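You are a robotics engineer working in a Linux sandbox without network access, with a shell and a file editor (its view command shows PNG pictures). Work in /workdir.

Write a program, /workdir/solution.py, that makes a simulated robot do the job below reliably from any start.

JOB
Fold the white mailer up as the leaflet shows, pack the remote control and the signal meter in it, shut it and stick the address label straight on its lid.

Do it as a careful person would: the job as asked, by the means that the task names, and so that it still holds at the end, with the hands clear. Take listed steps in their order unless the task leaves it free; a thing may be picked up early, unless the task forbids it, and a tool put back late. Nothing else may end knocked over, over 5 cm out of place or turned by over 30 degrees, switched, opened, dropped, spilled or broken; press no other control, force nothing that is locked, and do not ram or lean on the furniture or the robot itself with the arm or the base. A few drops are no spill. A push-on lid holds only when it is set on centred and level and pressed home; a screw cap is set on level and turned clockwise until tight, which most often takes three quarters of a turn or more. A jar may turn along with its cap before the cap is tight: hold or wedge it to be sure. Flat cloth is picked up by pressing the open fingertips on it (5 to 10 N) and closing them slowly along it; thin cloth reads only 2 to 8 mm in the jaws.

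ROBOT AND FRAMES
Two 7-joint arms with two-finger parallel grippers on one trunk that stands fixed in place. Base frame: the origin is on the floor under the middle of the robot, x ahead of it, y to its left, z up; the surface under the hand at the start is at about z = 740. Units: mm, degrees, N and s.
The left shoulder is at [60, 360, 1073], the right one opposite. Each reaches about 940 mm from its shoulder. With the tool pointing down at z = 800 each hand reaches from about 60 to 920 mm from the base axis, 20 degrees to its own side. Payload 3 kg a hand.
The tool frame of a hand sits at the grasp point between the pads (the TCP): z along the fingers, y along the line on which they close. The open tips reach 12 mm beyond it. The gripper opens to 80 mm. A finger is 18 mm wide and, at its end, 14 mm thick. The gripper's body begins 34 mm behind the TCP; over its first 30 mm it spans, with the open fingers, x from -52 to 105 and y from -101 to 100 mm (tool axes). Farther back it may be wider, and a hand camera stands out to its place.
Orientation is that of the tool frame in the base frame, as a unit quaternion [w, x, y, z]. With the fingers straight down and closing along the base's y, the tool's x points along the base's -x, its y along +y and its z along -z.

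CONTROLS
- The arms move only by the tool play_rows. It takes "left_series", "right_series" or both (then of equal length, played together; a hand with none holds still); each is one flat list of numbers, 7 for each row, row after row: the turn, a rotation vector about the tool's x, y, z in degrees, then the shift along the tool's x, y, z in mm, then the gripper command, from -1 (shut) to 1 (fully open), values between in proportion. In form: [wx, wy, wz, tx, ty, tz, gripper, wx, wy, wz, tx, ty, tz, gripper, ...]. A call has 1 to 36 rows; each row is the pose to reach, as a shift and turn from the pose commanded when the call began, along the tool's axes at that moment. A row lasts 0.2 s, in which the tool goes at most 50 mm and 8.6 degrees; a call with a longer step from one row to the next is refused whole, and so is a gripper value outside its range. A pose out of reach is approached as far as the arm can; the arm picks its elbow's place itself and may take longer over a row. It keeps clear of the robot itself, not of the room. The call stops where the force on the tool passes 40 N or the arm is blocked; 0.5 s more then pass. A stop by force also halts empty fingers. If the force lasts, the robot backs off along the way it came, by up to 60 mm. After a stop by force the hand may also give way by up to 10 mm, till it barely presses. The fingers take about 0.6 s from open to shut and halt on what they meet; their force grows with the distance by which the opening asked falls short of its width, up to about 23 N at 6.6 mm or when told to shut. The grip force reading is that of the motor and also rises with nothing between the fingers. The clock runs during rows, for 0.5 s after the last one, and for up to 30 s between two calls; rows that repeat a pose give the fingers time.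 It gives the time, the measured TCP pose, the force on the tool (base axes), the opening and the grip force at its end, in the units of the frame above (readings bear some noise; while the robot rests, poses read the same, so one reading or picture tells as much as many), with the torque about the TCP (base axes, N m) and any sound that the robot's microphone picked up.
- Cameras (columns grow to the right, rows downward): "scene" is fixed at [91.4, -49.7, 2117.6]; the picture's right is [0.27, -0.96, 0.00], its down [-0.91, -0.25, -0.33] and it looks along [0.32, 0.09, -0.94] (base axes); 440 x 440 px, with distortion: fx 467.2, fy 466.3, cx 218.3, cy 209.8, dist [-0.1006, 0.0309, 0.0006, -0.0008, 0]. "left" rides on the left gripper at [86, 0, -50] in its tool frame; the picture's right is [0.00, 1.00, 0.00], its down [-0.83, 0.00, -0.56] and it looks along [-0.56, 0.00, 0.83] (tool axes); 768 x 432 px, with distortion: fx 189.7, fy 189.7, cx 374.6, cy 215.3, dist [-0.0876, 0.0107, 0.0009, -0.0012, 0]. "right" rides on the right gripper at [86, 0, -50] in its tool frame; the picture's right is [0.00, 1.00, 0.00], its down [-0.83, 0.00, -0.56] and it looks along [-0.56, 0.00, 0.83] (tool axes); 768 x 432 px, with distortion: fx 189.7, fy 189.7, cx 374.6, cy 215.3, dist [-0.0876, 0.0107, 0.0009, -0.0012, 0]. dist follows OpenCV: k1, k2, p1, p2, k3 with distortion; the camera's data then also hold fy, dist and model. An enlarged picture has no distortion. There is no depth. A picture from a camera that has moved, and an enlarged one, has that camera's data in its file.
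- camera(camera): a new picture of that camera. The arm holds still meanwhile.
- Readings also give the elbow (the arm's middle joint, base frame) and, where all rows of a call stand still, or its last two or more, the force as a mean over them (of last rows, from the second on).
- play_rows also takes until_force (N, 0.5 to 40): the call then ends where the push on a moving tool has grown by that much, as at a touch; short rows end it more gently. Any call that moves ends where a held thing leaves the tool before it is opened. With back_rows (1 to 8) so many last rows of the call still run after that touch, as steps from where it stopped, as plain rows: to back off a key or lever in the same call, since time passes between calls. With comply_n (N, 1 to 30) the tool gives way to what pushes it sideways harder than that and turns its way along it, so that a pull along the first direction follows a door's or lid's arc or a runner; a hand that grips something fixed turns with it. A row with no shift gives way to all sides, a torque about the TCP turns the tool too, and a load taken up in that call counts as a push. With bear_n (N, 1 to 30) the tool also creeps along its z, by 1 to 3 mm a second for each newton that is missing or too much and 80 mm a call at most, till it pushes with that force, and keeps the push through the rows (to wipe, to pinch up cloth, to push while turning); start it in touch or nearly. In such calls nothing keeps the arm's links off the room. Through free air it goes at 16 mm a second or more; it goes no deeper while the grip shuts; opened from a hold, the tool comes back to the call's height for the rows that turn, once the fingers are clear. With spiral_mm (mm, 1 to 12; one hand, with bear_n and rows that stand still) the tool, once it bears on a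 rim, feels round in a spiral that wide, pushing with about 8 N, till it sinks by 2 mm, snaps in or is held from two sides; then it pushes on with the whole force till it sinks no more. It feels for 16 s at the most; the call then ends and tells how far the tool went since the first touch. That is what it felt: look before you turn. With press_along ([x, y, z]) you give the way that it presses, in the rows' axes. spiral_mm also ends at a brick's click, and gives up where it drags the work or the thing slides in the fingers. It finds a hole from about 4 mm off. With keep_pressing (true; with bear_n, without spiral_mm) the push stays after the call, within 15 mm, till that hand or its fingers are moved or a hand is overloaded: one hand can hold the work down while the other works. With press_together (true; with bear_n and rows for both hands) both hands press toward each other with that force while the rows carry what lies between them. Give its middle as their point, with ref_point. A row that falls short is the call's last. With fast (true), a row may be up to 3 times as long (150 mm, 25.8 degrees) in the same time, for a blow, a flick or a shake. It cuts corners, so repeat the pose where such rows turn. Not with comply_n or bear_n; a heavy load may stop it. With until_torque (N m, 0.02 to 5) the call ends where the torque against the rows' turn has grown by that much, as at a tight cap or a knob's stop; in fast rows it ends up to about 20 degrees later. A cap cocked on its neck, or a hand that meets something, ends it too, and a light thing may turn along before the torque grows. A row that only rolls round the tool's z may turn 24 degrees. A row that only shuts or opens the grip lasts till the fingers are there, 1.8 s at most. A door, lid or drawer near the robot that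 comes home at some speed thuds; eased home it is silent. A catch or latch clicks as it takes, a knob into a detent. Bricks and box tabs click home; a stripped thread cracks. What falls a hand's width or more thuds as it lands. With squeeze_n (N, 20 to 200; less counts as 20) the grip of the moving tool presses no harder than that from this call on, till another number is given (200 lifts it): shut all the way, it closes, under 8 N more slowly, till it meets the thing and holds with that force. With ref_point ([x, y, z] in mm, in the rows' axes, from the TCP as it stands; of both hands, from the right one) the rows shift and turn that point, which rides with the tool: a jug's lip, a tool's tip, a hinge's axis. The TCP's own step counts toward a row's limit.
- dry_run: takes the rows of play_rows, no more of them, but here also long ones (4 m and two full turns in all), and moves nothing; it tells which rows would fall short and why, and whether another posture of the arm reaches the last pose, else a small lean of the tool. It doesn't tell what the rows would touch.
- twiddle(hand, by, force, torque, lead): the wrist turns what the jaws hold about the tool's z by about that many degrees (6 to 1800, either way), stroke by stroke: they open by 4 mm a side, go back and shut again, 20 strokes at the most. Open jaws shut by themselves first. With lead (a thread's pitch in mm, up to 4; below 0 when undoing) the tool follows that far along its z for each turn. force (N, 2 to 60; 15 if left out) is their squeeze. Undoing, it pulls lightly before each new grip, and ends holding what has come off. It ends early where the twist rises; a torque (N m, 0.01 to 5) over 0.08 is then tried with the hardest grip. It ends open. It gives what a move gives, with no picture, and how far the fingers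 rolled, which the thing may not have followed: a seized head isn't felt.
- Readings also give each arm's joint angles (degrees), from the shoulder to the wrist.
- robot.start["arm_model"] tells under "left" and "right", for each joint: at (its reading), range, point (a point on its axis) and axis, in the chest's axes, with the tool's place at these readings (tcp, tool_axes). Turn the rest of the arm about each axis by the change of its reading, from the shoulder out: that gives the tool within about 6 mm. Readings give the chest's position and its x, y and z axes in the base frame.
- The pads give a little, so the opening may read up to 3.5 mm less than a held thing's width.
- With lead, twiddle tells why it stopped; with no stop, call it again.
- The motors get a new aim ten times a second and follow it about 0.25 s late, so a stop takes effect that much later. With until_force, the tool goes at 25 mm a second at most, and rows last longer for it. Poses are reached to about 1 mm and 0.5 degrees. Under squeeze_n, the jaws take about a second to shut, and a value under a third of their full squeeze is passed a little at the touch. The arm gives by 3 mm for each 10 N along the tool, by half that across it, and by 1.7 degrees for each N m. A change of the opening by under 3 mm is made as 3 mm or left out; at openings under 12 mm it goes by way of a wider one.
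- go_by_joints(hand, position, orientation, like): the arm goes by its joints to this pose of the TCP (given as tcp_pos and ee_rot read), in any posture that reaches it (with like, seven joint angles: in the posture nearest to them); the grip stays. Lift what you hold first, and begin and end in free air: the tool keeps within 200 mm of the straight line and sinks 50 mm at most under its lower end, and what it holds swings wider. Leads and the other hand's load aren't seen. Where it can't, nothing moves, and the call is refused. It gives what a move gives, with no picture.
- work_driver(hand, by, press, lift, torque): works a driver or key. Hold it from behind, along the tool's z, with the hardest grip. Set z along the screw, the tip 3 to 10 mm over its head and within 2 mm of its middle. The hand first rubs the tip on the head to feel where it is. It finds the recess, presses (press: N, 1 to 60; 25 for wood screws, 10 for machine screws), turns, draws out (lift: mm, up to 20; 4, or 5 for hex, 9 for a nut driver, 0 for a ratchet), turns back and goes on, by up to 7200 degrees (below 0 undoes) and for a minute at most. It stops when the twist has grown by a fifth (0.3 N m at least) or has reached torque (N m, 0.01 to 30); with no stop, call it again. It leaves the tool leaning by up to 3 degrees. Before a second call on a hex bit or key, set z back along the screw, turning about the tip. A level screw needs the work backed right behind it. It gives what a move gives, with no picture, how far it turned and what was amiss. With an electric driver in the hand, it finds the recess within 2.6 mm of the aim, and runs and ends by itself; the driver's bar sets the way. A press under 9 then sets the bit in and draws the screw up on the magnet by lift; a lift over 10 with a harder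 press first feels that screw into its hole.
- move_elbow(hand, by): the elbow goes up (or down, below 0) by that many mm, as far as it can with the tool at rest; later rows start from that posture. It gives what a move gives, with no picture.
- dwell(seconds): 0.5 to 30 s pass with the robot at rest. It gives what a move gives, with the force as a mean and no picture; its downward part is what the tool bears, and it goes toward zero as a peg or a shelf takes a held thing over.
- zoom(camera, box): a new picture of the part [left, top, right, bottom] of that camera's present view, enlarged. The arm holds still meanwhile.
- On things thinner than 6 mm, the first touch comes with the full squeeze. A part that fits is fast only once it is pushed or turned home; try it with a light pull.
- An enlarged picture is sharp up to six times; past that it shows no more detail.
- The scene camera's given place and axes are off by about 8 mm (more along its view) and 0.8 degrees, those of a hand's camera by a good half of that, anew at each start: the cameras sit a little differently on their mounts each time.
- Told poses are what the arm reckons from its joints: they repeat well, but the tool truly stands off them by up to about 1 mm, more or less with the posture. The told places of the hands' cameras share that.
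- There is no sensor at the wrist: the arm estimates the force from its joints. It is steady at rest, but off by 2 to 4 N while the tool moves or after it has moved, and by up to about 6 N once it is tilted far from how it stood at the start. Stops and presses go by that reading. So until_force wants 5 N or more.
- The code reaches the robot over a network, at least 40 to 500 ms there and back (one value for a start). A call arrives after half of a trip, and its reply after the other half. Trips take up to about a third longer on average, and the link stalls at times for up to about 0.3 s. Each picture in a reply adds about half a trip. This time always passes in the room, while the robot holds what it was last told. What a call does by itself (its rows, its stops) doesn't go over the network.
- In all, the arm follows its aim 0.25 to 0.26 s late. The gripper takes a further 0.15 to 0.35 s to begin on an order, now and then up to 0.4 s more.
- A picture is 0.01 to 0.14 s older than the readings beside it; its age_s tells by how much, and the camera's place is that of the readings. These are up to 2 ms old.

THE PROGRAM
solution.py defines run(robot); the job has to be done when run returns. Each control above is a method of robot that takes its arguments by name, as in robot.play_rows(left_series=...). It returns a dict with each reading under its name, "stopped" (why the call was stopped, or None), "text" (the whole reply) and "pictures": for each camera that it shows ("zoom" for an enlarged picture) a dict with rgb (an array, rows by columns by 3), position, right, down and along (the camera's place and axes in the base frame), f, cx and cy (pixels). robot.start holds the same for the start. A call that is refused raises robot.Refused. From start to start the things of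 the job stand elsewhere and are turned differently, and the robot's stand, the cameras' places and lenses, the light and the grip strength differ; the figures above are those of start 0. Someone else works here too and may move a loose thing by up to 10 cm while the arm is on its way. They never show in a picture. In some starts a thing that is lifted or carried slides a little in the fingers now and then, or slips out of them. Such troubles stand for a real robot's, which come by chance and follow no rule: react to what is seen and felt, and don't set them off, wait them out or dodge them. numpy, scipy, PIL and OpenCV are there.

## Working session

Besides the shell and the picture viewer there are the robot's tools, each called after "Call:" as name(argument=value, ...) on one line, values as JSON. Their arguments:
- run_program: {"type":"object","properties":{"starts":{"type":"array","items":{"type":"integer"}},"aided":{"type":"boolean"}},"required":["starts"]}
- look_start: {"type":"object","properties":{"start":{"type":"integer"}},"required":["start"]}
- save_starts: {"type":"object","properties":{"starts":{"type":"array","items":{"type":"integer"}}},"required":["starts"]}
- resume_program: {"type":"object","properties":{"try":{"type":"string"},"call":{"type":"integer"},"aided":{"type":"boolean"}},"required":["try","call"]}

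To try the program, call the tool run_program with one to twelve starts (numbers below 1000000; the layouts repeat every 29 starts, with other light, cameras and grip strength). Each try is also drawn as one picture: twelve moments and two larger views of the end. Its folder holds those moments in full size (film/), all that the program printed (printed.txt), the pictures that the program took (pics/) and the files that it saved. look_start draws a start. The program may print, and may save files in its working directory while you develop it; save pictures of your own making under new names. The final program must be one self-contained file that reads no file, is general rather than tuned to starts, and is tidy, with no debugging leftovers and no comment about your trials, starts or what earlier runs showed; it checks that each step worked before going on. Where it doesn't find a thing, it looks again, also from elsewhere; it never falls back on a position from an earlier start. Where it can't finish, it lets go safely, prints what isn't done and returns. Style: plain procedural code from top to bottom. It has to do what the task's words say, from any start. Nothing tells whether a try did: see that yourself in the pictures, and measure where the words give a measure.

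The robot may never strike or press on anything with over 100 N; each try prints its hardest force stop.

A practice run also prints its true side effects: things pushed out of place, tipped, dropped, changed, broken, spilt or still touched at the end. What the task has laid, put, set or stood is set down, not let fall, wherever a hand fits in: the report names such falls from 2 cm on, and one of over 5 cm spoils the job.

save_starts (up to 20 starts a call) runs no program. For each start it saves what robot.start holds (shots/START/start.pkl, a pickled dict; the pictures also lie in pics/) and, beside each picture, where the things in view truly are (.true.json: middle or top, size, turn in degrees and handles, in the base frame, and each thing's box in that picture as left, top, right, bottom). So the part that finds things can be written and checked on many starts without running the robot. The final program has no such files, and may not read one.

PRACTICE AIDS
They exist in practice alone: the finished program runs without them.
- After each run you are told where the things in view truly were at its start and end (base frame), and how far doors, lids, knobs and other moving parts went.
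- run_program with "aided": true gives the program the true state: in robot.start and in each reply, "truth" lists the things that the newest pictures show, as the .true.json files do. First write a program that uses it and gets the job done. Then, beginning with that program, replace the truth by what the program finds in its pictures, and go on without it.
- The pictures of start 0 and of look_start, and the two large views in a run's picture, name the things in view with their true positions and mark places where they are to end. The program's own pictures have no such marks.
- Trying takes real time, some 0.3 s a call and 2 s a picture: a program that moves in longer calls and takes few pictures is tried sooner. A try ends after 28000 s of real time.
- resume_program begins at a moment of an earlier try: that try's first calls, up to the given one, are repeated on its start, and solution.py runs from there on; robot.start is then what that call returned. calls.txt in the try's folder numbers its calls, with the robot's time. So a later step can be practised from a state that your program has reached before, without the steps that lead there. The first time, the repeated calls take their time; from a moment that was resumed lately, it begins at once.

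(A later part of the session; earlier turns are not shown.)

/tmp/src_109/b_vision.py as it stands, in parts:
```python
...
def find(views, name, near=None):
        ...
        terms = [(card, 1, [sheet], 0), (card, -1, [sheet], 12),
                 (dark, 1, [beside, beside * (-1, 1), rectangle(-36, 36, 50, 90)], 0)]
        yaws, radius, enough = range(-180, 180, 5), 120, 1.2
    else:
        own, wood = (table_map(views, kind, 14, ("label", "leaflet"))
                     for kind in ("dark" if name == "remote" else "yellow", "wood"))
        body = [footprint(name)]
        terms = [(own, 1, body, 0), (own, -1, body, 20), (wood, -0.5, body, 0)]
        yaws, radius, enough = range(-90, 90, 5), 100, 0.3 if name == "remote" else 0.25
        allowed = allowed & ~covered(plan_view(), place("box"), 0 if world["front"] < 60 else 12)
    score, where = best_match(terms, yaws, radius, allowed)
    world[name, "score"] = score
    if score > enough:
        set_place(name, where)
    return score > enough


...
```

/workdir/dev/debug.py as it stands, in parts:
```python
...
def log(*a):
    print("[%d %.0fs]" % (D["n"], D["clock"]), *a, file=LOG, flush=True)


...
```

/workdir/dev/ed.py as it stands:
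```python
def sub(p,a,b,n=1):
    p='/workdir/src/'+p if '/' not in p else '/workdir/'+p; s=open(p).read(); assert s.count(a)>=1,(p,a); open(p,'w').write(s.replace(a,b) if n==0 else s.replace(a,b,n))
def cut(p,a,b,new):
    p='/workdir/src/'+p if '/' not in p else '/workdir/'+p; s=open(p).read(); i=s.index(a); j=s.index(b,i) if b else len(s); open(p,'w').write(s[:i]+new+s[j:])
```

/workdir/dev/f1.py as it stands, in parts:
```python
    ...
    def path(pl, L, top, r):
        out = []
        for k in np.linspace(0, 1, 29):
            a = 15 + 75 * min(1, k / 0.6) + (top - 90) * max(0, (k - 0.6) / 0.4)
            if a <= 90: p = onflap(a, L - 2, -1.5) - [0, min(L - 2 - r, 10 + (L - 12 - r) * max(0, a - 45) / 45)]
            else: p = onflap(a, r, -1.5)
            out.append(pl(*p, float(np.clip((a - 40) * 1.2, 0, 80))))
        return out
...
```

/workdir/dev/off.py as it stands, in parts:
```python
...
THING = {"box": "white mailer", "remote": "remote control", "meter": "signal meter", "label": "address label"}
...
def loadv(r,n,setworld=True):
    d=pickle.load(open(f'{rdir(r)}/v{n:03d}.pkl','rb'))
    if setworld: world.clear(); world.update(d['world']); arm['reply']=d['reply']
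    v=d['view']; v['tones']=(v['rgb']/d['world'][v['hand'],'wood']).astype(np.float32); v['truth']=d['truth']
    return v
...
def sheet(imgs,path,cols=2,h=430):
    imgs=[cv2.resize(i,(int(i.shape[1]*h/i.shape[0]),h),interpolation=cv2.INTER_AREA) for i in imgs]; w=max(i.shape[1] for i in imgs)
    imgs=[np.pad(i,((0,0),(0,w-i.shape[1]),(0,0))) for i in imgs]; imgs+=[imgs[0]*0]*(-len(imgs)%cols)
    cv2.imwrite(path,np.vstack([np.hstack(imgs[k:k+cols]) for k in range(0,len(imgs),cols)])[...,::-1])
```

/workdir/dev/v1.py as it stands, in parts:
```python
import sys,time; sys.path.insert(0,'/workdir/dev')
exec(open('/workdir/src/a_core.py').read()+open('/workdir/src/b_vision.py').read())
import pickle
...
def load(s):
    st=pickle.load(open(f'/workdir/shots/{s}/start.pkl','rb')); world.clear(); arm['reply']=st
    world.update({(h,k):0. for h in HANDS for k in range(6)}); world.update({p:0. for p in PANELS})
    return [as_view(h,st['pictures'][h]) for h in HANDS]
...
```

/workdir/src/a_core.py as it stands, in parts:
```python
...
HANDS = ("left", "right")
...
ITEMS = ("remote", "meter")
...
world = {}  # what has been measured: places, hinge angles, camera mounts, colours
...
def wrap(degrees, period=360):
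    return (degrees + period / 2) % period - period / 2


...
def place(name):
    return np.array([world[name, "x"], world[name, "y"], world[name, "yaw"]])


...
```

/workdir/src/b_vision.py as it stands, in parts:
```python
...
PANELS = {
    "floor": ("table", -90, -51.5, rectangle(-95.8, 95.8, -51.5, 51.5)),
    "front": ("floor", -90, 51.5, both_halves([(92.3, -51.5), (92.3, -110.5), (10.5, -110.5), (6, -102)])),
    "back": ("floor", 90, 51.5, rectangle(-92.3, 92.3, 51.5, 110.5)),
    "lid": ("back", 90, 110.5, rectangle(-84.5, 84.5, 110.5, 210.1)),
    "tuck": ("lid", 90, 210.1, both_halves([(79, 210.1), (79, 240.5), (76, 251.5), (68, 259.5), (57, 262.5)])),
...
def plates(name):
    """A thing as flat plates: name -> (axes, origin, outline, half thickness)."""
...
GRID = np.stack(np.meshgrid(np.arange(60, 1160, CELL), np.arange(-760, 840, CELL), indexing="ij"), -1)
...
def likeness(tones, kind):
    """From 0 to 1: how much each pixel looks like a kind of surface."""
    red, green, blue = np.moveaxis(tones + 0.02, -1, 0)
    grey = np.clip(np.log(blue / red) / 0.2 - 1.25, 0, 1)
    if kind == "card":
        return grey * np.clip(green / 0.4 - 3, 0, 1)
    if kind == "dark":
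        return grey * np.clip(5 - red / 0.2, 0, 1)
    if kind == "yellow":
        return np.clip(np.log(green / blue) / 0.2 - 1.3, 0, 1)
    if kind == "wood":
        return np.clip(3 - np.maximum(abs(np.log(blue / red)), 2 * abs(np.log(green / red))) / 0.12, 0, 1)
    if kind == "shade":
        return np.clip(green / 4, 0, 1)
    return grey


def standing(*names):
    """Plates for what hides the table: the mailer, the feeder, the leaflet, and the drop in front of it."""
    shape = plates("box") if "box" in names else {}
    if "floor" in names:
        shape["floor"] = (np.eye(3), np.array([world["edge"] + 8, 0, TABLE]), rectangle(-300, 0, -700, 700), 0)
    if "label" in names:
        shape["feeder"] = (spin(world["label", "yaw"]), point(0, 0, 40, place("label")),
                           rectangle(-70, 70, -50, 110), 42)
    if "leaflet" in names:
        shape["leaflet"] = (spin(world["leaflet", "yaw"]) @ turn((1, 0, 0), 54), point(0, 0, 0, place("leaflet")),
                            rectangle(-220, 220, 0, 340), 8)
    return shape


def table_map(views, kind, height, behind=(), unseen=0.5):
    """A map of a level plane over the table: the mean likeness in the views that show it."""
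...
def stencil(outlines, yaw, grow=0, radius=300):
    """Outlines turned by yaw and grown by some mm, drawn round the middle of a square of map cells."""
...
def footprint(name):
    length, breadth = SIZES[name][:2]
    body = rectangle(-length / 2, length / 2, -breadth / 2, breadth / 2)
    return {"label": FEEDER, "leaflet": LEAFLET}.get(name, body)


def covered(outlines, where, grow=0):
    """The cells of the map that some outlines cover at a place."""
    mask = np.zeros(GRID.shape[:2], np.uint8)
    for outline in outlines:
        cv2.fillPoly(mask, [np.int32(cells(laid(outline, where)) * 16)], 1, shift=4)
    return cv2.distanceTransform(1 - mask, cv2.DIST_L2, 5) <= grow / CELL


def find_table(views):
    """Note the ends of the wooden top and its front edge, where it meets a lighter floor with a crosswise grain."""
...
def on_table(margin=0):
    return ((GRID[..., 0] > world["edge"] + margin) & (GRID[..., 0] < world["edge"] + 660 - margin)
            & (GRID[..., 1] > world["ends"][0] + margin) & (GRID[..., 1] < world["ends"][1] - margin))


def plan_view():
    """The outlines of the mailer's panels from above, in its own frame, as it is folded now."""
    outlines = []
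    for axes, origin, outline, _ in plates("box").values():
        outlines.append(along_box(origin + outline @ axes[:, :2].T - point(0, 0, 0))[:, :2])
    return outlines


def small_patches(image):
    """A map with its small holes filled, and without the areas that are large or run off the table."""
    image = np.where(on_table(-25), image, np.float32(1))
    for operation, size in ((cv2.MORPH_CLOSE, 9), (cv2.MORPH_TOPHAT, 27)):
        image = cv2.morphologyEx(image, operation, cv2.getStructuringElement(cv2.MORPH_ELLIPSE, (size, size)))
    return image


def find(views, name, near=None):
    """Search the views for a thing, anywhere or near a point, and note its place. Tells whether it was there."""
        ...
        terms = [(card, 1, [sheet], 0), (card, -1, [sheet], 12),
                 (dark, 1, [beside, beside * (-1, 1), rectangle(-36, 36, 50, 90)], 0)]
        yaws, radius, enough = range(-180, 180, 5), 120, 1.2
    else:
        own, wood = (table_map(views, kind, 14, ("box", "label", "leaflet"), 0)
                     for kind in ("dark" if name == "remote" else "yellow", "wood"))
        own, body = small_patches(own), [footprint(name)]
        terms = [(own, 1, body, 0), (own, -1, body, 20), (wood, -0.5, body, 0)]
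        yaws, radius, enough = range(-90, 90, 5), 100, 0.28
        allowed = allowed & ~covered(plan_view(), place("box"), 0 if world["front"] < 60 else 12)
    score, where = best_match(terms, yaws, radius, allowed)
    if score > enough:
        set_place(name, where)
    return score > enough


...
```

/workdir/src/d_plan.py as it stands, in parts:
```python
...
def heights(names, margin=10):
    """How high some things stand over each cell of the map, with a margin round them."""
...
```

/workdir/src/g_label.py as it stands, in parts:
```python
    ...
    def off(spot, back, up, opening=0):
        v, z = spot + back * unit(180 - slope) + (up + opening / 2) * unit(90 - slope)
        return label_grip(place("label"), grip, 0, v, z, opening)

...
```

```bash
cd /workdir && cat > /tmp/e.py <<'E'
exec(open('dev/ed.py').read())
sub('b_vision.py','''    """Plates for what hides the table: the mailer, the feeder, the leaflet, and the drop in front of it."""
    shape = plates("box") if "box" in names else {}
''','''    """Plates for the mailer's raised panels, the feeder, the leaflet, and the drop in front of the table."""
    shape = {panel: plate for panel, plate in plates("box").items() if "box" in names and plate[0][2, 2] < 0.9}
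''')
E
python /tmp/e.py
cat > /tmp/t.py <<'E'
exec(open('dev/off.py').read())
S=pickle.load(open('/tmp/surveys.pkl','rb'))
R={}
def best_match(terms, yaws, radius, allowed=True):
    top=np.full(GRID.shape[:2],-9.); ang=top*0
    for yaw in yaws:
        score = 0
        for image, weight, outlines, breadth in terms:
            mask = stencil(outlines, yaw, radius=radius)
            if breadth: mask = stencil(outlines, yaw, breadth, radius) - mask
            score = score + weight * cv2.filter2D(image, -1, mask / mask.sum())
        ang=np.where(score>top,yaw,ang); top=np.maximum(top,score)
    top=np.where(allowed,top,-9); c=np.unravel_index(top.argmax(),top.shape)
    t=d['T'].get(name) or (d['world']['leaflet','x'],d['world']['leaflet','y'],d['world']['leaflet','yaw'])
    near=np.linalg.norm(GRID-t[:2],axis=-1)
    R.setdefault((name,cal),[]).append((s,top[c],top[near>(250 if name=='leaflet' else 110)].max(),near[c],abs(wrap(ang[c]-t[2],180 if name in ITEMS else 360))))
    return top[c],(*GRID[c],ang[c])
for s in sorted(S):
    d=S[s]; world.clear(); world.update(d['world'])
    vs=[dict(v,tones=v['tones'].astype(np.float32)) for v in d['vs']]
    for cal in (0,1):
        world.update(d['world'])
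        if not cal: world.update({(h,k):0. for h in HANDS for k in range(6)})
        find_table(vs)
        for name in ("box", "leaflet", "label", *ITEMS)[cal:]: find(vs,name)
for k in sorted(R):
    a=np.array(R[k]); print(k,'true %.2f (%d) %.2f'%(a[:,1].min(),a[a[:,1].argmin(),0],np.median(a[:,1])),'false %.2f (%d) %.2f'%(a[:,2].max(),a[a[:,2].argmax(),0],np.median(a[:,2])),'off %.0f (%d) yaw %.0f (%d)'%(a[:,3].max(),a[a[:,3].argmax(),0],a[:,4].max(),a[a[:,4].argmax(),0]))
E
cat > /tmp/t2.py <<'E'
exec(open('dev/off.py').read())
import os,re
R={}
def best_match(terms, yaws, radius, allowed=True):
    top=np.full(GRID.shape[:2],-9.); ang=top*0
    for yaw in yaws:
        score = 0
        for image, weight, outlines, breadth in terms:
            mask = stencil(outlines, yaw, radius=radius)
            if breadth: mask = stencil(outlines, yaw, breadth, radius) - mask
            score = score + weight * cv2.filter2D(image, -1, mask / mask.sum())
        ang=np.where(score>top,yaw,ang); top=np.maximum(top,score)
    top=np.where(allowed,top,-9); c=np.unravel_index(top.argmax(),top.shape)
    near=np.linalg.norm(GRID-t['centre'][:2],axis=-1)
    row=(top[near<30].max(),top[near>110].max(),near[c],abs(wrap(ang[c]-t['yaw'],180)))
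    R.setdefault(name,[]).append(row)
    if row[0]<0.42 or row[1]>0.24 or row[2]>12 or row[3]>10: print(r,n,len(ns),name,np.round(row,2).tolist(),t['centre'],GRID[c],'box',place('box'),flush=True)
    return top[c],(*GRID[c],ang[c])
for d in sorted(glob.glob('runs/1*_start*')):
    if not os.path.exists(d+'/log.txt'): continue
    r=d.split('/')[1]; L=open(d+'/log.txt').read().split('\n')
    for i,l in enumerate(L):
        m=re.match(r'\[(\d+) .*== find cpu \S+ (remote|meter)',l)
        if not m or int(m[1])<20 or 'camera wide' not in L[i-1]: continue
        n,name=int(m[1]),m[2]
        ns=[n-1,n] if 'camera wide' in L[i-2] else [n]
        if not os.path.exists(f'{d}/v{n:03d}.pkl'): continue
        vs=[loadv(r,k) for k in ns]
        for k in PANELS: world.setdefault(k,0.0)
        t=vs[-1]['truth'][THING[name]]
        if t['n']<ns[0]: continue
        find(vs,name)
for k in R:
    a=np.array(R[k]); print(k,len(a),np.percentile(a,(5,50,95),axis=0).round(2).tolist())
E
(python /tmp/t.py > /tmp/t.out 2>&1 &) ; time python /tmp/t2.py; sleep 100; cat /tmp/t.out
```

```text
100_start0 63 1 meter [0.22, 0.0, 4.47, 4.0] [632.0, 238.0, 748.0] [636. 240.] box [455.  -11.4 -79.4]
100_start0 393 1 meter [0.32, 0.0, 3.16, 5.0] [635.0, 405.0, 748.0] [636. 408.] box [439.3  25.8 -91. ]
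100_start12 22 1 remote [0.75, 0.6, 3.61, 4.0] [475.0, 346.0, 748.0] [472. 344.] box [472.7  92.7 127.6]
100_start12 453 1 remote [0.84, 0.29, 16.12, 2.0] [410.0, 340.0, 748.0] [424. 332.] box [428.7  23.2 269.1]
100_start2 401 1 remote [0.77, 0.33, 1.0, 2.0] [568.0, 475.0, 748.0] [568. 476.] box [453.9  46.  -90.3]
100_start22 416 1 remote [0.71, 0.68, 4.12, 0.0] [557.0, 352.0, 748.0] [556. 356.] box [442.3  34.6 -89.2]
100_start22 441 1 meter [0.37, 0.0, 4.0, 1.0] [460.0, 392.0, 748.0] [460. 396.] box [441.   34.6 -89.2]
100_start3 386 1 remote [0.69, 0.51, 5.0, 6.0] [635.0, 424.0, 748.0] [632. 420.] box [460.1  65.6 -87. ]
100_start3 431 1 meter [0.41, 0.07, 1.41, 4.0] [651.0, 281.0, 748.0] [652. 280.] box [459.2  65.5 -87. ]
100_start4 380 1 remote [0.76, 0.62, 1.41, 0.0] [515.0, 335.0, 748.0] [516. 336.] box [440.8  16.6 -90.3]
100_start4 383 1 remote [0.73, 0.39, 1.41, 0.0] [515.0, 335.0, 748.0] [516. 336.] box [440.8  16.6 -90.3]
100_start5 384 1 remote [0.82, 0.27, 3.16, 1.0] [457.0, 347.0, 748.0] [460. 348.] box [440.4  15.9 -90.9]
100_start7 390 1 remote [0.74, 0.63, 1.0, 2.0] [725.0, 408.0, 748.0] [724. 408.] box [430.2  40.3 -85.6]
100_start7 393 1 remote [0.75, 0.36, 1.0, 2.0] [725.0, 408.0, 748.0] [724. 408.] box [430.2  40.3 -85.6]
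100_start8 398 1 remote [0.67, 0.26, 3.16, 1.0] [603.0, 377.0, 748.0] [600. 376.] box [440.1  15.7 -90.2]
102_start16 368 1 remote [0.66, 0.44, 2.0, 2.0] [578.0, 228.0, 748.0] [580. 228.] box [427.5 -33.8 -91.2]
102_start19 83 1 remote [0.81, 0.44, 2.0, 2.0] [504.0, 194.0, 748.0] [504. 196.] box [405.1 -32.1 -87.8]
102_start19 435 1 remote [0.71, 0.41, 4.12, 2.0] [508.0, 375.0, 748.0] [512. 376.] box [446.7  16.7 -91.3]
102_start4 382 1 remote [0.75, 0.62, 1.41, 0.0] [515.0, 335.0, 748.0] [516. 336.] box [448.9  14.3 -91.5]
102_start4 385 1 remote [0.74, 0.37, 1.41, 0.0] [515.0, 335.0, 748.0] [516. 336.] box [448.9  14.3 -91.5]
104_start24 381 1 remote [0.69, 0.41, 1.0, 3.0] [555.0, 496.0, 748.0] [556. 496.] box [438.8 115.1 -93.1]
104_start24 384 1 remote [0.69, 0.56, 1.0, 3.0] [555.0, 496.0, 748.0] [556. 496.] box [438.8 115.1 -93.1]
104_start27 418 1 remote [0.68, 0.41, 1.41, 0.0] [557.0, 291.0, 748.0] [556. 292.] box [438.3  24.  -92.7]
104_start59 185 1 remote [0.81, 0.38, 2.24, 2.0] [443.0, 286.0, 748.0] [444. 288.] box [313.9  15.5 -90.9]
104_start59 188 1 remote [0.77, 0.68, 2.24, 2.0] [443.0, 286.0, 748.0] [444. 288.] box [313.9  15.5 -90.9]
104_start59 413 1 remote [0.8, 0.28, 2.24, 3.0] [446.0, 393.0, 748.0] [444. 392.] box [440.1  15.5 -90.5]
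104_start59 416 1 remote [0.77, 0.25, 2.24, 3.0] [446.0, 393.0, 748.0] [448. 392.] box [440.1  15.5 -90.5]
104_start64 386 1 remote [0.75, 0.38, 4.24, 3.0] [353.0, 369.0, 748.0] [356. 372.] box [440.2  79.2 -89.9]
104_start7 501 1 remote [0.74, 0.63, 1.0, 2.0] [725.0, 408.0, 748.0] [724. 408.] box [431.9  48.6 -88.1]
104_start7 504 1 remote [0.73, 0.37, 1.0, 2.0] [725.0, 408.0, 748.0] [724. 408.] box [431.9  48.6 -88.1]
104_start71 25 1 remote [0.77, 0.25, 1.41, 2.0] [345.0, 275.0, 748.0] [344. 276.] box [556.6  57.6 116.6]
104_start86 439 1 meter [0.51, 0.0, 16.12, 2.0] [556.0, 178.0, 748.0] [564. 192.] box [430.8  47.1 -91.6]
104_start86 447 1 meter [0.0, 0.0, 426.83, 53.0] [556.0, 178.0, 748.0] [620. 600.] box [430.8  47.1 -91.6]
104_start86 456 1 meter [0.0, 0.0, 175.15, 32.0] [556.0, 178.0, 748.0] [536. 352.] box [430.8  47.1 -91.6]
104_start86 465 1 meter [0.0, 0.0, 454.53, 13.0] [556.0, 178.0, 748.0] [620. 628.] box [430.8  47.1 -91.6]
104_start86 474 1 meter [0.0, 0.0, 746.3, 13.0] [556.0, 178.0, 748.0] [ 636. -564.] box [430.8  47.1 -91.6]
104_start86 495 1 meter [0.0, 0.01, 261.73, 62.0] [556.0, 178.0, 748.0] [512. 436.] box [430.7  46.8 -91.7]
104_start86 504 1 meter [0.0, 0.0, 450.02, 63.0] [556.0, 178.0, 748.0] [616. 624.] box [430.7  46.8 -91.7]
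104_start86 513 1 meter [0.0, 0.0, 214.93, 32.0] [556.0, 178.0, 748.0] [536. 392.] box [430.7  46.8 -91.7]
104_start86 522 1 meter [0.0, 0.0, 466.38, 53.0] [556.0, 178.0, 748.0] [644. 636.] box [430.7  46.8 -91.7]
104_start86 543 1 meter [0.0, 0.01, 268.99, 62.0] [556.0, 178.0, 748.0] [516. 444.] box [430.7  46.7 -91.6]
104_start86 552 1 meter [0.0, 0.0, 455.11, 2.0] [556.0, 178.0, 748.0] [624. 628.] box [430.7  46.7 -91.6]
104_start86 561 1 meter [0.0, 0.0, 451.47, 13.0] [556.0, 178.0, 748.0] [648. 620.] box [430.7  46.7 -91.6]
104_start86 570 1 meter [0.0, 0.0, 416.98, 23.0] [556.0, 178.0, 748.0] [632. 588.] box [430.7  46.7 -91.6]
107_start103 334 1 remote [0.68, 0.34, 2.24, 2.0] [578.0, 227.0, 748.0] [580. 228.] box [425.  -32.5 -91.4]
107_start7 435 1 remote [0.74, 0.63, 1.0, 2.0] [725.0, 408.0, 748.0] [724. 408.] box [431.8  47.9 -87.5]
107_start7 438 1 remote [0.73, 0.38, 1.0, 2.0] [725.0, 408.0, 748.0] [724. 408.] box [431.8  47.9 -87.5]
107_start7 464 1 meter [0.37, 0.02, 45.19, 0.0] [519.0, 445.0, 748.0] [500. 404.] box [430.9  47.7 -87.5]
107_start86 383 1 meter [0.85, 0.24, 1.0, 1.0] [719.0, 380.0, 748.0] [720. 380.] box [428.6  48.1 265.8]
107_start90 343 1 remote [0.71, 0.53, 2.0, 6.0] [634.0, 424.0, 748.0] [636. 424.] box [469.1  63.9 -89.2]
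107_start90 346 1 remote [0.71, 0.64, 2.0, 6.0] [634.0, 424.0, 748.0] [636. 424.] box [469.1  63.9 -89.2]
107_start99 22 1 remote [0.71, 0.65, 2.0, 4.0] [476.0, 346.0, 748.0] [476. 348.] box [473.6  93.  127.8]
107_start99 145 1 remote [0.81, 0.57, 1.41, 0.0] [701.0, 489.0, 748.0] [700. 488.] box [525.7 255.3 257.9]
108_start125 348 1 remote [0.8, 0.32, 2.24, 0.0] [390.0, 383.0, 748.0] [392. 384.] box [443.1  48.2 -89.1]
108_start125 351 1 remote [0.75, 0.42, 6.08, 0.0] [390.0, 383.0, 748.0] [396. 384.] box [443.1  48.2 -89.1]
108_start130 180 1 remote [0.76, 0.34, 5.1, 1.0] [393.0, 247.0, 748.0] [388. 248.] box [315.7 -31.8 -90.3]
108_start130 455 1 remote [0.76, 0.29, 3.0, 1.0] [379.0, 392.0, 748.0] [376. 392.] box [439.3  15.1 -90.2]
108_start95 422 1 remote [0.63, 0.28, 3.16, 1.0] [619.0, 375.0, 748.0] [616. 376.] box [439.8  15.9 -91.2]
109_start116 386 1 meter [0.29, 0.0, 2.0, 1.0] [632.0, 238.0, 748.0] [632. 240.] box [437.2  23.8 -90.4]
109_start116 394 1 meter [0.81, 0.28, 2.0, 1.0] [632.0, 238.0, 748.0] [632. 240.] box [437.2  23.8 -90.4]
109_start120 353 1 remote [0.82, 0.62, 1.41, 0.0] [515.0, 335.0, 748.0] [516. 336.] box [440.2  15.9 -90.2]
109_start120 356 1 remote [0.77, 0.32, 1.41, 0.0] [515.0, 335.0, 748.0] [516. 336.] box [440.2  15.9 -90.2]
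109_start127 408 1 remote [0.74, 0.6, 2.0, 0.0] [772.0, 422.0, 748.0] [772. 424.] box [468.5  78.5 -99.5]
109_start127 411 1 remote [0.78, 0.61, 2.0, 0.0] [772.0, 422.0, 748.0] [772. 424.] box [468.5  78.5 -99.5]
109_start135 82 1 remote [0.79, 0.25, 2.0, 2.0] [504.0, 194.0, 748.0] [504. 196.] box [405.5 -32.5 -87.5]
109_start135 432 1 remote [0.78, 0.37, 5.0, 2.0] [508.0, 377.0, 748.0] [512. 380.] box [442.1  20.4 -89.8]
109_start135 455 1 meter [0.27, 0.0, 3.16, 3.0] [365.0, 409.0, 748.0] [364. 412.] box [441.1  20.3 -89.8]
109_start135 482 1 meter [0.26, 0.0, 2.0, 1.0] [364.0, 406.0, 748.0] [364. 408.] box [441.1  20.  -89.7]
109_start138 389 1 remote [0.75, 0.65, 1.0, 0.0] [557.0, 352.0, 748.0] [556. 352.] box [441.6  39.9 -90. ]
109_start138 392 1 remote [0.71, 0.42, 1.0, 0.0] [557.0, 352.0, 748.0] [556. 352.] box [441.6  39.9 -90. ]
109_start138 415 1 meter [0.32, 0.07, 3.0, 1.0] [460.0, 393.0, 748.0] [460. 396.] box [441.1  39.8 -90.1]
109_start139 468 1 remote [0.7, 0.29, 4.47, 2.0] [444.0, 546.0, 748.0] [448. 548.] box [455.3  81.3 -89.1]
109_start7 444 1 remote [0.73, 0.62, 1.0, 2.0] [725.0, 408.0, 748.0] [724. 408.] box [429.6  49.7 -87.5]
109_start7 447 1 remote [0.74, 0.46, 1.0, 2.0] [725.0, 408.0, 748.0] [724. 408.] box [429.6  49.7 -87.5]
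109_start71 516 1 remote [0.77, 0.59, 3.16, 0.0] [363.0, 473.0, 748.0] [360. 472.] box [562.6 137.  -90.3]
112_start158 25 1 remote [0.76, 0.3, 1.41, 2.0] [345.0, 275.0, 748.0] [344. 276.] box [556.1  56.7 116.7]
112_start158 45 1 meter [0.39, 0.04, 7.07, 6.0] [477.0, 367.0, 748.0] [472. 372.] box [556.2  56.8 116.8]
121_start160 575 1 remote [0.0, 0.64, 521.46, 72.0] [275.0, 258.0, 748.0] [796. 236.] box [436.4  32.1 -89.8]
121_start160 600 1 remote [0.27, 0.04, 2.24, 3.0] [275.0, 258.0, 748.0] [276. 260.] box [436.5  32.4 -89.9]
121_start160 619 1 remote [0.32, 0.05, 2.24, 3.0] [275.0, 258.0, 748.0] [276. 260.] box [436.3  32.2 -89.8]
121_start160 638 1 remote [0.29, 0.05, 2.24, 3.0] [275.0, 258.0, 748.0] [276. 260.] box [436.4  32.2 -89.8]
121_start164 171 1 meter [0.41, 0.0, 3.61, 2.0] [346.0, 265.0, 748.0] [344. 268.] box [355.4 -23.  -90.4]
121_start164 480 1 remote [0.78, 0.36, 7.21, 2.0] [506.0, 376.0, 748.0] [512. 380.] box [439.   25.8 -90.2]
121_start165 437 1 remote [0.0, 0.6, 884.17, 63.0] [615.0, 358.0, 748.0] [ 844. -496.] box [449.5 134.5 -89.5]
121_start165 445 1 remote [0.75, 0.67, 2.24, 3.0] [615.0, 358.0, 748.0] [616. 360.] box [449.5 134.5 -89.5]
121_start165 468 1 meter [0.92, 0.25, 1.0, 0.0] [608.0, 451.0, 748.0] [608. 452.] box [449.2 134.6 -89.5]
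121_start167 157 1 meter [0.33, 0.0, 2.24, 0.0] [555.0, 186.0, 748.0] [556. 188.] box [323.9  -7.3 -90.3]
121_start167 394 1 remote [0.65, 0.66, 344.8, 90.0] [557.0, 352.0, 748.0] [832. 144.] box [441.9  41.9 -90.2]
121_start167 397 1 remote [0.67, 0.37, 3.0, 0.0] [557.0, 352.0, 748.0] [560. 352.] box [441.9  41.9 -90.2]
121_start169 396 1 remote [0.7, 0.42, 5.0, 3.0] [555.0, 496.0, 748.0] [552. 500.] box [427.9  95.4 -91.8]
meter 211 [[0.0, 0.0, 0.0, 0.0], [0.87, 0.01, 2.24, 1.0], [0.94, 0.18, 195.04, 9.5]]
remote 180 [[0.64, 0.03, 1.0, 0.0], [0.74, 0.15, 2.24, 2.0], [0.81, 0.63, 5.84, 5.05]]
real	4m25.814s
user	4m12.587s
sys	0m0.648s
```

```bash
cd /workdir && cat /tmp/t.out; cat > /tmp/t3.py <<'E'
exec(open('dev/off.py').read())
im=[]
for r,n,name in (('121_start167',394,'remote'),('121_start165',437,'remote'),('104_start59',188,'remote'),('121_start160',600,'remote'),('109_start135',455,'meter')):
    v=loadv(r,n)
    for k in PANELS: world.setdefault(k,0.0)
    a=table_map([v],'dark' if name=='remote' else 'yellow',14,('box','label','leaflet'),0); b=table_map([v],'dark' if name=='remote' else 'yellow',14,('box','label','leaflet'),1)
    m=np.uint8(np.dstack([small_patches(a),a,(b-a)*0.6])*255)
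    im+=[v['rgb'],m]
sheet(im,'/tmp/m.png',2,300)
E
python /tmp/t3.py
```

```text
(no output)
```

View /tmp/m.png

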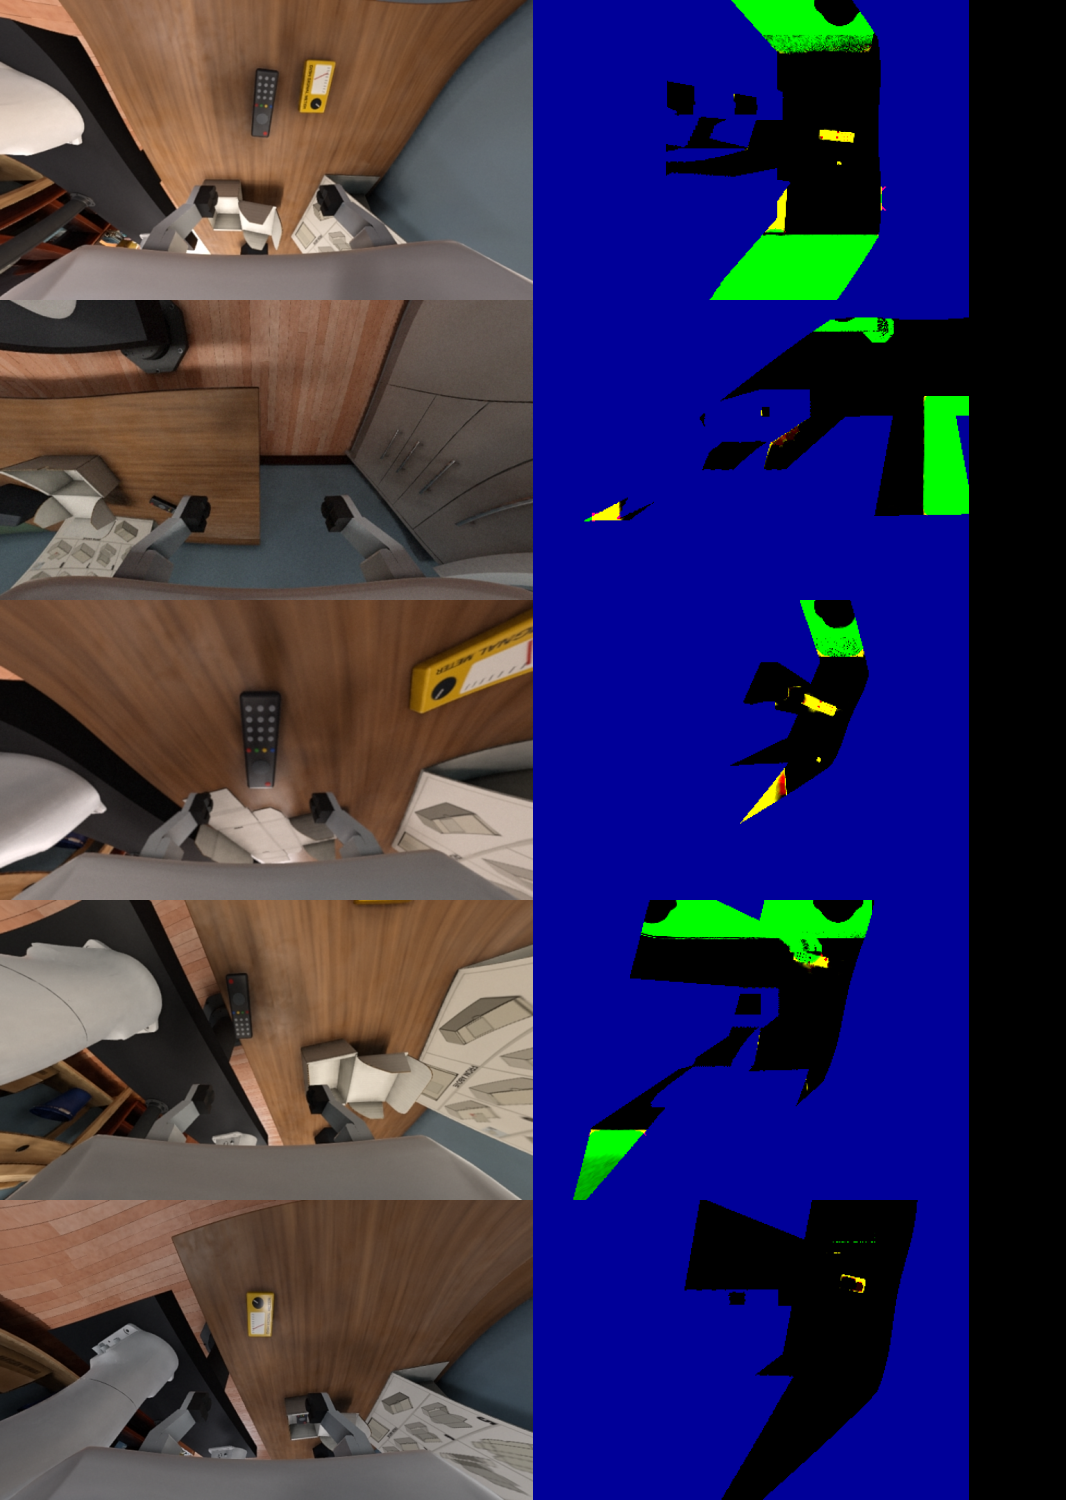

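```bash
cd /workdir && cat /tmp/t.out; cat > /tmp/cache.py <<'E'
exec(open('dev/off.py').read())
import os,re
_lk=likeness
def likeness(tones,kind):
    red, green, blue = np.moveaxis(tones + 0.02, -1, 0)
    if kind=='y2': return np.clip(np.log(green*green/red/blue)/0.15-1.2,0,1)*(1-_lk(tones,'grey'))
    return _lk(tones,kind)
C=[]
def add(tag,vs,name,t):
    for k in PANELS: world.setdefault(k,0.0)
    q=lambda k,u=0: np.uint8(table_map(vs,k,14,('box','label','leaflet'),u)*255)
    free=~covered(plan_view(), place("box"), 0 if world["front"] < 60 else 12)&(heights(('label','leaflet'))<0)
    C.append(dict(tag=tag,nv=len(vs),name=name,t=t,own=q('dark' if name=='remote' else 'yellow'),y2=q('y2') if name=='meter' else None,wood=q('wood'),free=free,w={k:world[k] for k in ('edge','ends')}))
S=pickle.load(open('/tmp/surveys.pkl','rb'))
for s in sorted(S):
    d=S[s]; world.clear()
    vs=[dict(v,tones=v['tones'].astype(np.float32)) for v in d['vs']]
    for cal in (0,1):
        world.update(d['world'])
        if not cal: world.update({(h,k):0. for h in HANDS for k in range(6)})
        find_table(vs)
        for name in ITEMS: add(('S',s,cal),vs,name,d['T'][name])
del S
for d in sorted(glob.glob('runs/1*_start*')):
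    if not os.path.exists(d+'/log.txt'): continue
    r=d.split('/')[1]; L=open(d+'/log.txt').read().split('\n')
    for i,l in enumerate(L):
        m=re.match(r'\[(\d+) .*== find cpu \S+ (remote|meter) (\w+)',l)
        if not m or int(m[1])<20 or 'camera wide' not in L[i-1]: continue
        n,name=int(m[1]),m[2]
        ns=[n-1,n] if 'camera wide' in L[i-2] else [n]
        if not os.path.exists(f'{d}/v{n:03d}.pkl'): continue
        vs=[loadv(r,k) for k in ns]
        t=vs[-1]['truth'][THING[name]]
        if t['n']<ns[0] or m[3]=='False': continue
        add((r,n),vs,name,(*t['centre'][:2],t['yaw']))
pickle.dump(C,open('/tmp/cache.pkl','wb')); print(len(C))
E
time python /tmp/cache.py; cat /tmp/t.out
```

```text
621
real	1m10.820s
user	0m55.812s
sys	0m4.173s
```

```bash
cd /workdir && ps aux | grep "t.py" | head -3; cat > /tmp/v.py <<'E'
exec(open('dev/off.py').read())
C=pickle.load(open('/tmp/cache.pkl','rb'))
def mo(a,op,n): return cv2.morphologyEx(a,op,cv2.getStructuringElement(cv2.MORPH_ELLIPSE,(n,n)))
def off(a,m=-25): return np.where(on_table(m),a,np.uint8(255))
CL,TH=cv2.MORPH_CLOSE,cv2.MORPH_TOPHAT
V={'c9t27':lambda a: mo(mo(off(a),CL,9),TH,27),
   'c5t21':lambda a: mo(mo(off(a),CL,5),TH,21),
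   't21c5':lambda a: mo(mo(off(a),TH,21),CL,5),
   't21c9':lambda a: mo(mo(off(a),TH,21),CL,9),
   'in15c9':lambda a: mo(a*on_table(15),CL,9),
   'in25c9':lambda a: mo(a*on_table(25),CL,9)}
K={}
R={}
for c in C:
    world.update(c['w']); name=c['name']; body=[footprint(name)]
    near=np.linalg.norm(GRID-c['t'][:2],axis=-1)
    ks=[]
    for yaw in (int(round(c['t'][2]/5))*5,0,45,90,135):
        if (name,yaw) not in K:
            m=stencil(body,yaw,radius=100); r=stencil(body,yaw,20,100)-m; K[name,yaw]=(m/m.sum(),m/m.sum()-r/r.sum())
        ks.append(K[name,yaw])
    W=[0.5*cv2.filter2D(np.float32(c['wood'])/255,-1,k[0]) for k in ks]
    for src in ('own','y2'):
        if c[src] is None: continue
        for k,f in V.items():
            own=np.float32(f(c[src]))/255
            best=np.max([cv2.filter2D(own,-1,kk[1])-w for kk,w in zip(ks,W)],axis=0)
            fa=np.where((near>100)&c['free']&on_table(-20)&((near<270)|(c['nv']>1)),best,-9)
            R.setdefault((name,src,k,c['nv']),[]).append((best[near<25].max(),fa.max(),(*c['tag'],*GRID[np.unravel_index(fa.argmax(),fa.shape)].astype(int).tolist())))
for k in sorted(R):
    a=np.array([x[:2] for x in R[k]],float); print(*k,'true',np.sort(a[:,0])[[0,1,2,5,len(a)//2]].round(2).tolist(),R[k][a[:,0].argmin()][2][:2],'false',np.sort(a[:,1])[::-1][[0,1,2,5,len(a)//2]].round(2).tolist(),R[k][a[:,1].argmax()][2])
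E
time python /tmp/v.py; cat /tmp/t.out
```

```text
agent    16989  0.0  0.0   4320  2704 ?        S    10:44   0:00 grep t.py
meter own c5t21 1 true [0.22, 0.27, 0.28, 0.31, 0.6] ('107_start7', 464) false [0.13, 0.08, 0.06, 0.04, 0.0] ('100_start3', 434, 552, 168)
meter own c5t21 2 true [0.34, 0.35, 0.36, 0.39, 0.5] ('S', 26) false [0.16, 0.14, 0.12, 0.11, 0.02] ('S', 161, 0, 664, 596)
meter own c9t27 1 true [0.19, 0.32, 0.37, 0.41, 0.87] ('107_start7', 464) false [0.21, 0.17, 0.1, 0.06, 0.0] ('100_start3', 434, 552, 168)
meter own c9t27 2 true [0.4, 0.41, 0.42, 0.45, 0.62] ('S', 26) false [0.17, 0.16, 0.16, 0.14, 0.05] ('S', 161, 0, 664, 596)
meter own in15c9 1 true [0.19, 0.32, 0.37, 0.41, 0.87] ('107_start7', 464) false [0.21, 0.06, 0.05, 0.04, 0.0] ('100_start3', 434, 552, 168)
meter own in15c9 2 true [0.4, 0.41, 0.42, 0.45, 0.62] ('S', 26) false [0.05, 0.05, 0.04, 0.02, 0.0] ('S', 3, 0, 448, -544)
meter own in25c9 1 true [0.19, 0.32, 0.37, 0.41, 0.87] ('107_start7', 464) false [0.21, 0.06, 0.05, 0.03, 0.0] ('100_start3', 434, 552, 168)
meter own in25c9 2 true [0.4, 0.41, 0.42, 0.45, 0.62] ('S', 26) false [0.02, 0.01, 0.01, 0.0, 0.0] ('S', 161, 0, 664, 596)
meter own t21c5 1 true [0.22, 0.27, 0.28, 0.31, 0.6] ('107_start7', 464) false [0.19, 0.08, 0.06, 0.04, 0.0] ('100_start3', 434, 552, 168)
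meter own t21c5 2 true [0.34, 0.35, 0.38, 0.4, 0.5] ('S', 26) false [0.14, 0.11, 0.1, 0.09, 0.02] ('S', 161, 0, 664, 596)
meter own t21c9 1 true [0.19, 0.32, 0.37, 0.41, 0.87] ('107_start7', 464) false [0.21, 0.09, 0.06, 0.05, 0.0] ('100_start3', 434, 552, 168)
meter own t21c9 2 true [0.4, 0.41, 0.42, 0.45, 0.62] ('S', 26) false [0.15, 0.12, 0.12, 0.1, 0.02] ('S', 161, 0, 664, 596)
meter y2 c5t21 1 true [0.22, 0.41, 0.42, 0.45, 0.64] ('107_start7', 464) false [0.13, 0.05, 0.04, 0.03, 0.0] ('100_start3', 434, 552, 168)
meter y2 c5t21 2 true [0.36, 0.41, 0.42, 0.43, 0.55] ('S', 1) false [0.08, 0.07, 0.05, 0.05, 0.01] ('S', 22, 0, 868, -716)
meter y2 c9t27 1 true [0.19, 0.58, 0.64, 0.73, 0.89] ('107_start7', 464) false [0.19, 0.16, 0.14, 0.07, 0.0] ('100_start3', 434, 552, 168)
meter y2 c9t27 2 true [0.57, 0.58, 0.59, 0.63, 0.77] ('S', 126) false [0.14, 0.13, 0.1, 0.09, 0.02] ('S', 3, 0, 688, 676)
meter y2 in15c9 1 true [0.19, 0.58, 0.64, 0.73, 0.89] ('107_start7', 464) false [0.19, 0.07, 0.04, 0.02, 0.0] ('100_start3', 434, 552, 168)
meter y2 in15c9 2 true [0.57, 0.58, 0.59, 0.63, 0.77] ('S', 126) false [0.06, 0.05, 0.05, 0.05, 0.01] ('S', 3, 0, 944, -524)
meter y2 in25c9 1 true [0.19, 0.58, 0.64, 0.73, 0.89] ('107_start7', 464) false [0.19, 0.07, 0.04, 0.02, 0.0] ('100_start3', 434, 552, 168)
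meter y2 in25c9 2 true [0.57, 0.58, 0.59, 0.63, 0.77] ('S', 126) false [0.06, 0.05, 0.04, 0.04, 0.0] ('S', 3, 0, 944, -524)
meter y2 t21c5 1 true [0.22, 0.41, 0.42, 0.45, 0.64] ('107_start7', 464) false [0.13, 0.05, 0.04, 0.03, 0.0] ('100_start3', 434, 552, 168)
meter y2 t21c5 2 true [0.41, 0.42, 0.42, 0.43, 0.55] ('S', 137) false [0.08, 0.06, 0.05, 0.05, 0.01] ('S', 22, 0, 872, -716)
meter y2 t21c9 1 true [0.19, 0.58, 0.64, 0.73, 0.89] ('107_start7', 464) false [0.19, 0.08, 0.07, 0.04, 0.0] ('100_start3', 434, 552, 168)
meter y2 t21c9 2 true [0.57, 0.58, 0.59, 0.63, 0.77] ('S', 126) false [0.08, 0.06, 0.06, 0.05, 0.01] ('S', 22, 0, 872, -716)
remote own c5t21 1 true [0.27, 0.38, 0.45, 0.63, 0.74] ('121_start160', 638) false [0.52, 0.4, 0.37, 0.35, 0.04] ('121_start164', 480, 256, 392)
remote own c5t21 2 true [0.48, 0.48, 0.52, 0.55, 0.68] ('S', 17) false [0.29, 0.22, 0.21, 0.18, 0.09] ('S', 127, 0, 604, 720)
remote own c9t27 1 true [0.26, 0.29, 0.31, 0.62, 0.74] ('121_start160', 600) false [0.4, 0.39, 0.38, 0.35, 0.04] ('102_start19', 435, 252, 392)
remote own c9t27 2 true [0.48, 0.48, 0.54, 0.56, 0.69] ('S', 17) false [0.23, 0.2, 0.18, 0.16, 0.09] ('S', 130, 0, 784, 132)
remote own in15c9 1 true [0.36, 0.41, 0.58, 0.62, 0.74] ('107_start99', 25) false [0.37, 0.36, 0.35, 0.27, 0.0] ('102_start19', 435, 252, 392)
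remote own in15c9 2 true [0.48, 0.48, 0.54, 0.56, 0.69] ('S', 17) false [0.86, 0.86, 0.84, 0.81, 0.4] ('S', 133, 0, 912, -596)
remote own in25c9 1 true [0.18, 0.23, 0.44, 0.47, 0.73] ('107_start99', 25) false [0.37, 0.36, 0.33, 0.17, 0.0] ('107_start7', 438, 900, 204)
remote own in25c9 2 true [0.46, 0.48, 0.48, 0.56, 0.69] ('121_start160', 580) false [0.89, 0.88, 0.82, 0.72, 0.16] ('S', 135, 0, 804, -584)
remote own t21c5 1 true [0.6, 0.62, 0.62, 0.63, 0.74] ('121_start160', 600) false [0.78, 0.71, 0.7, 0.48, 0.13] ('109_start139', 449, 244, 412)
remote own t21c5 2 true [0.48, 0.48, 0.52, 0.56, 0.68] ('S', 17) false [0.52, 0.38, 0.35, 0.32, 0.19] ('S', 169, 0, 464, 692)
remote own t21c9 1 true [0.6, 0.62, 0.62, 0.63, 0.74] ('121_start160', 600) false [0.79, 0.71, 0.7, 0.48, 0.13] ('109_start139', 449, 244, 412)
remote own t21c9 2 true [0.48, 0.48, 0.54, 0.56, 0.69] ('S', 17) false [0.53, 0.41, 0.38, 0.33, 0.2] ('S', 169, 0, 464, 692)
('box', 0) true 0.69 (167) 0.83 false 0.58 (24) 0.54 off 9 (64) yaw 3 (6)
('label', 0) true 1.22 (161) 1.80 false 1.20 (27) 1.07 off 38 (161) yaw 9 (5)
('label', 1) true 1.31 (160) 1.86 false 1.21 (27) 1.07 off 6 (10) yaw 6 (120)
('leaflet', 0) true 0.80 (127) 0.98 false 0.87 (14) 0.53 off 12 (26) yaw 6 (161)
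('leaflet', 1) true 0.80 (11) 0.99 false 0.87 (14) 0.54 off 0 (0) yaw 0 (0)
('meter', 0) true 0.43 (26) 0.65 false 0.17 (161) 0.04 off 14 (161) yaw 6 (14)
('meter', 1) true 0.42 (26) 0.64 false 0.16 (3) 0.05 off 21 (10) yaw 30 (10)
('remote', 0) true 0.48 (17) 0.70 false 0.41 (14) 0.10 off 15 (99) yaw 7 (137)
('remote', 1) true 0.59 (137) 0.72 false 0.37 (14) 0.09 off 10 (17) yaw 7 (137)
real	3m11.667s
user	3m1.415s
sys	0m0.306s
```

```bash
cd /workdir && cat > /tmp/e.py <<'E'
exec(open('dev/ed.py').read())
sub('b_vision.py','return np.clip(np.log(green / blue) / 0.2 - 1.3, 0, 1)','return (1 - grey) * np.clip(np.log(green * green / red / blue) / 0.15 - 1.2, 0, 1)')
sub('b_vision.py','''        allowed = allowed & ~covered(plan_view(), place("box"), 0 if world["front"] < 60 else 12)
''','''        allowed &= ~covered(plan_view(), place("box"), 0 if world["front"] < 60 else 12)
        allowed &= heights(("label", "leaflet")) < 0
''')
sub('b_vision.py','100, 0.28','100, 0.3')
E
python /tmp/e.py; grep -n '"yellow"' src/*.py
cat > /tmp/t3.py <<'E'
exec(open('dev/off.py').read())
S=pickle.load(open('/tmp/surveys.pkl','rb'))
im=[]
for s,cal in ((160,1),(161,0),(27,1),(14,1)):
    d=S[s]; world.clear(); world.update(d['world'])
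    vs=[dict(v,tones=v['tones'].astype(np.float32)) for v in d['vs']]
    if not cal: world.update({(h,k):0. for h in HANDS for k in range(6)})
    m=np.dstack([table_map(vs,'card',75),table_map(vs,'dark',75),0.5*on_table(-20)])
    m2=np.dstack([table_map(vs,'card',0),table_map(vs,'grey',0),0.5*on_table(-20)])
    im+=[vs[1]['rgb'],np.uint8(m*255),np.uint8(m2*255)]
sheet(im,'/tmp/m.png',3,290)
E
python /tmp/t3.py
```

```text
src/b_vision.py:242:    if kind == "yellow":
src/b_vision.py:381:                     for kind in ("dark" if name == "remote" else "yellow", "wood"))
```

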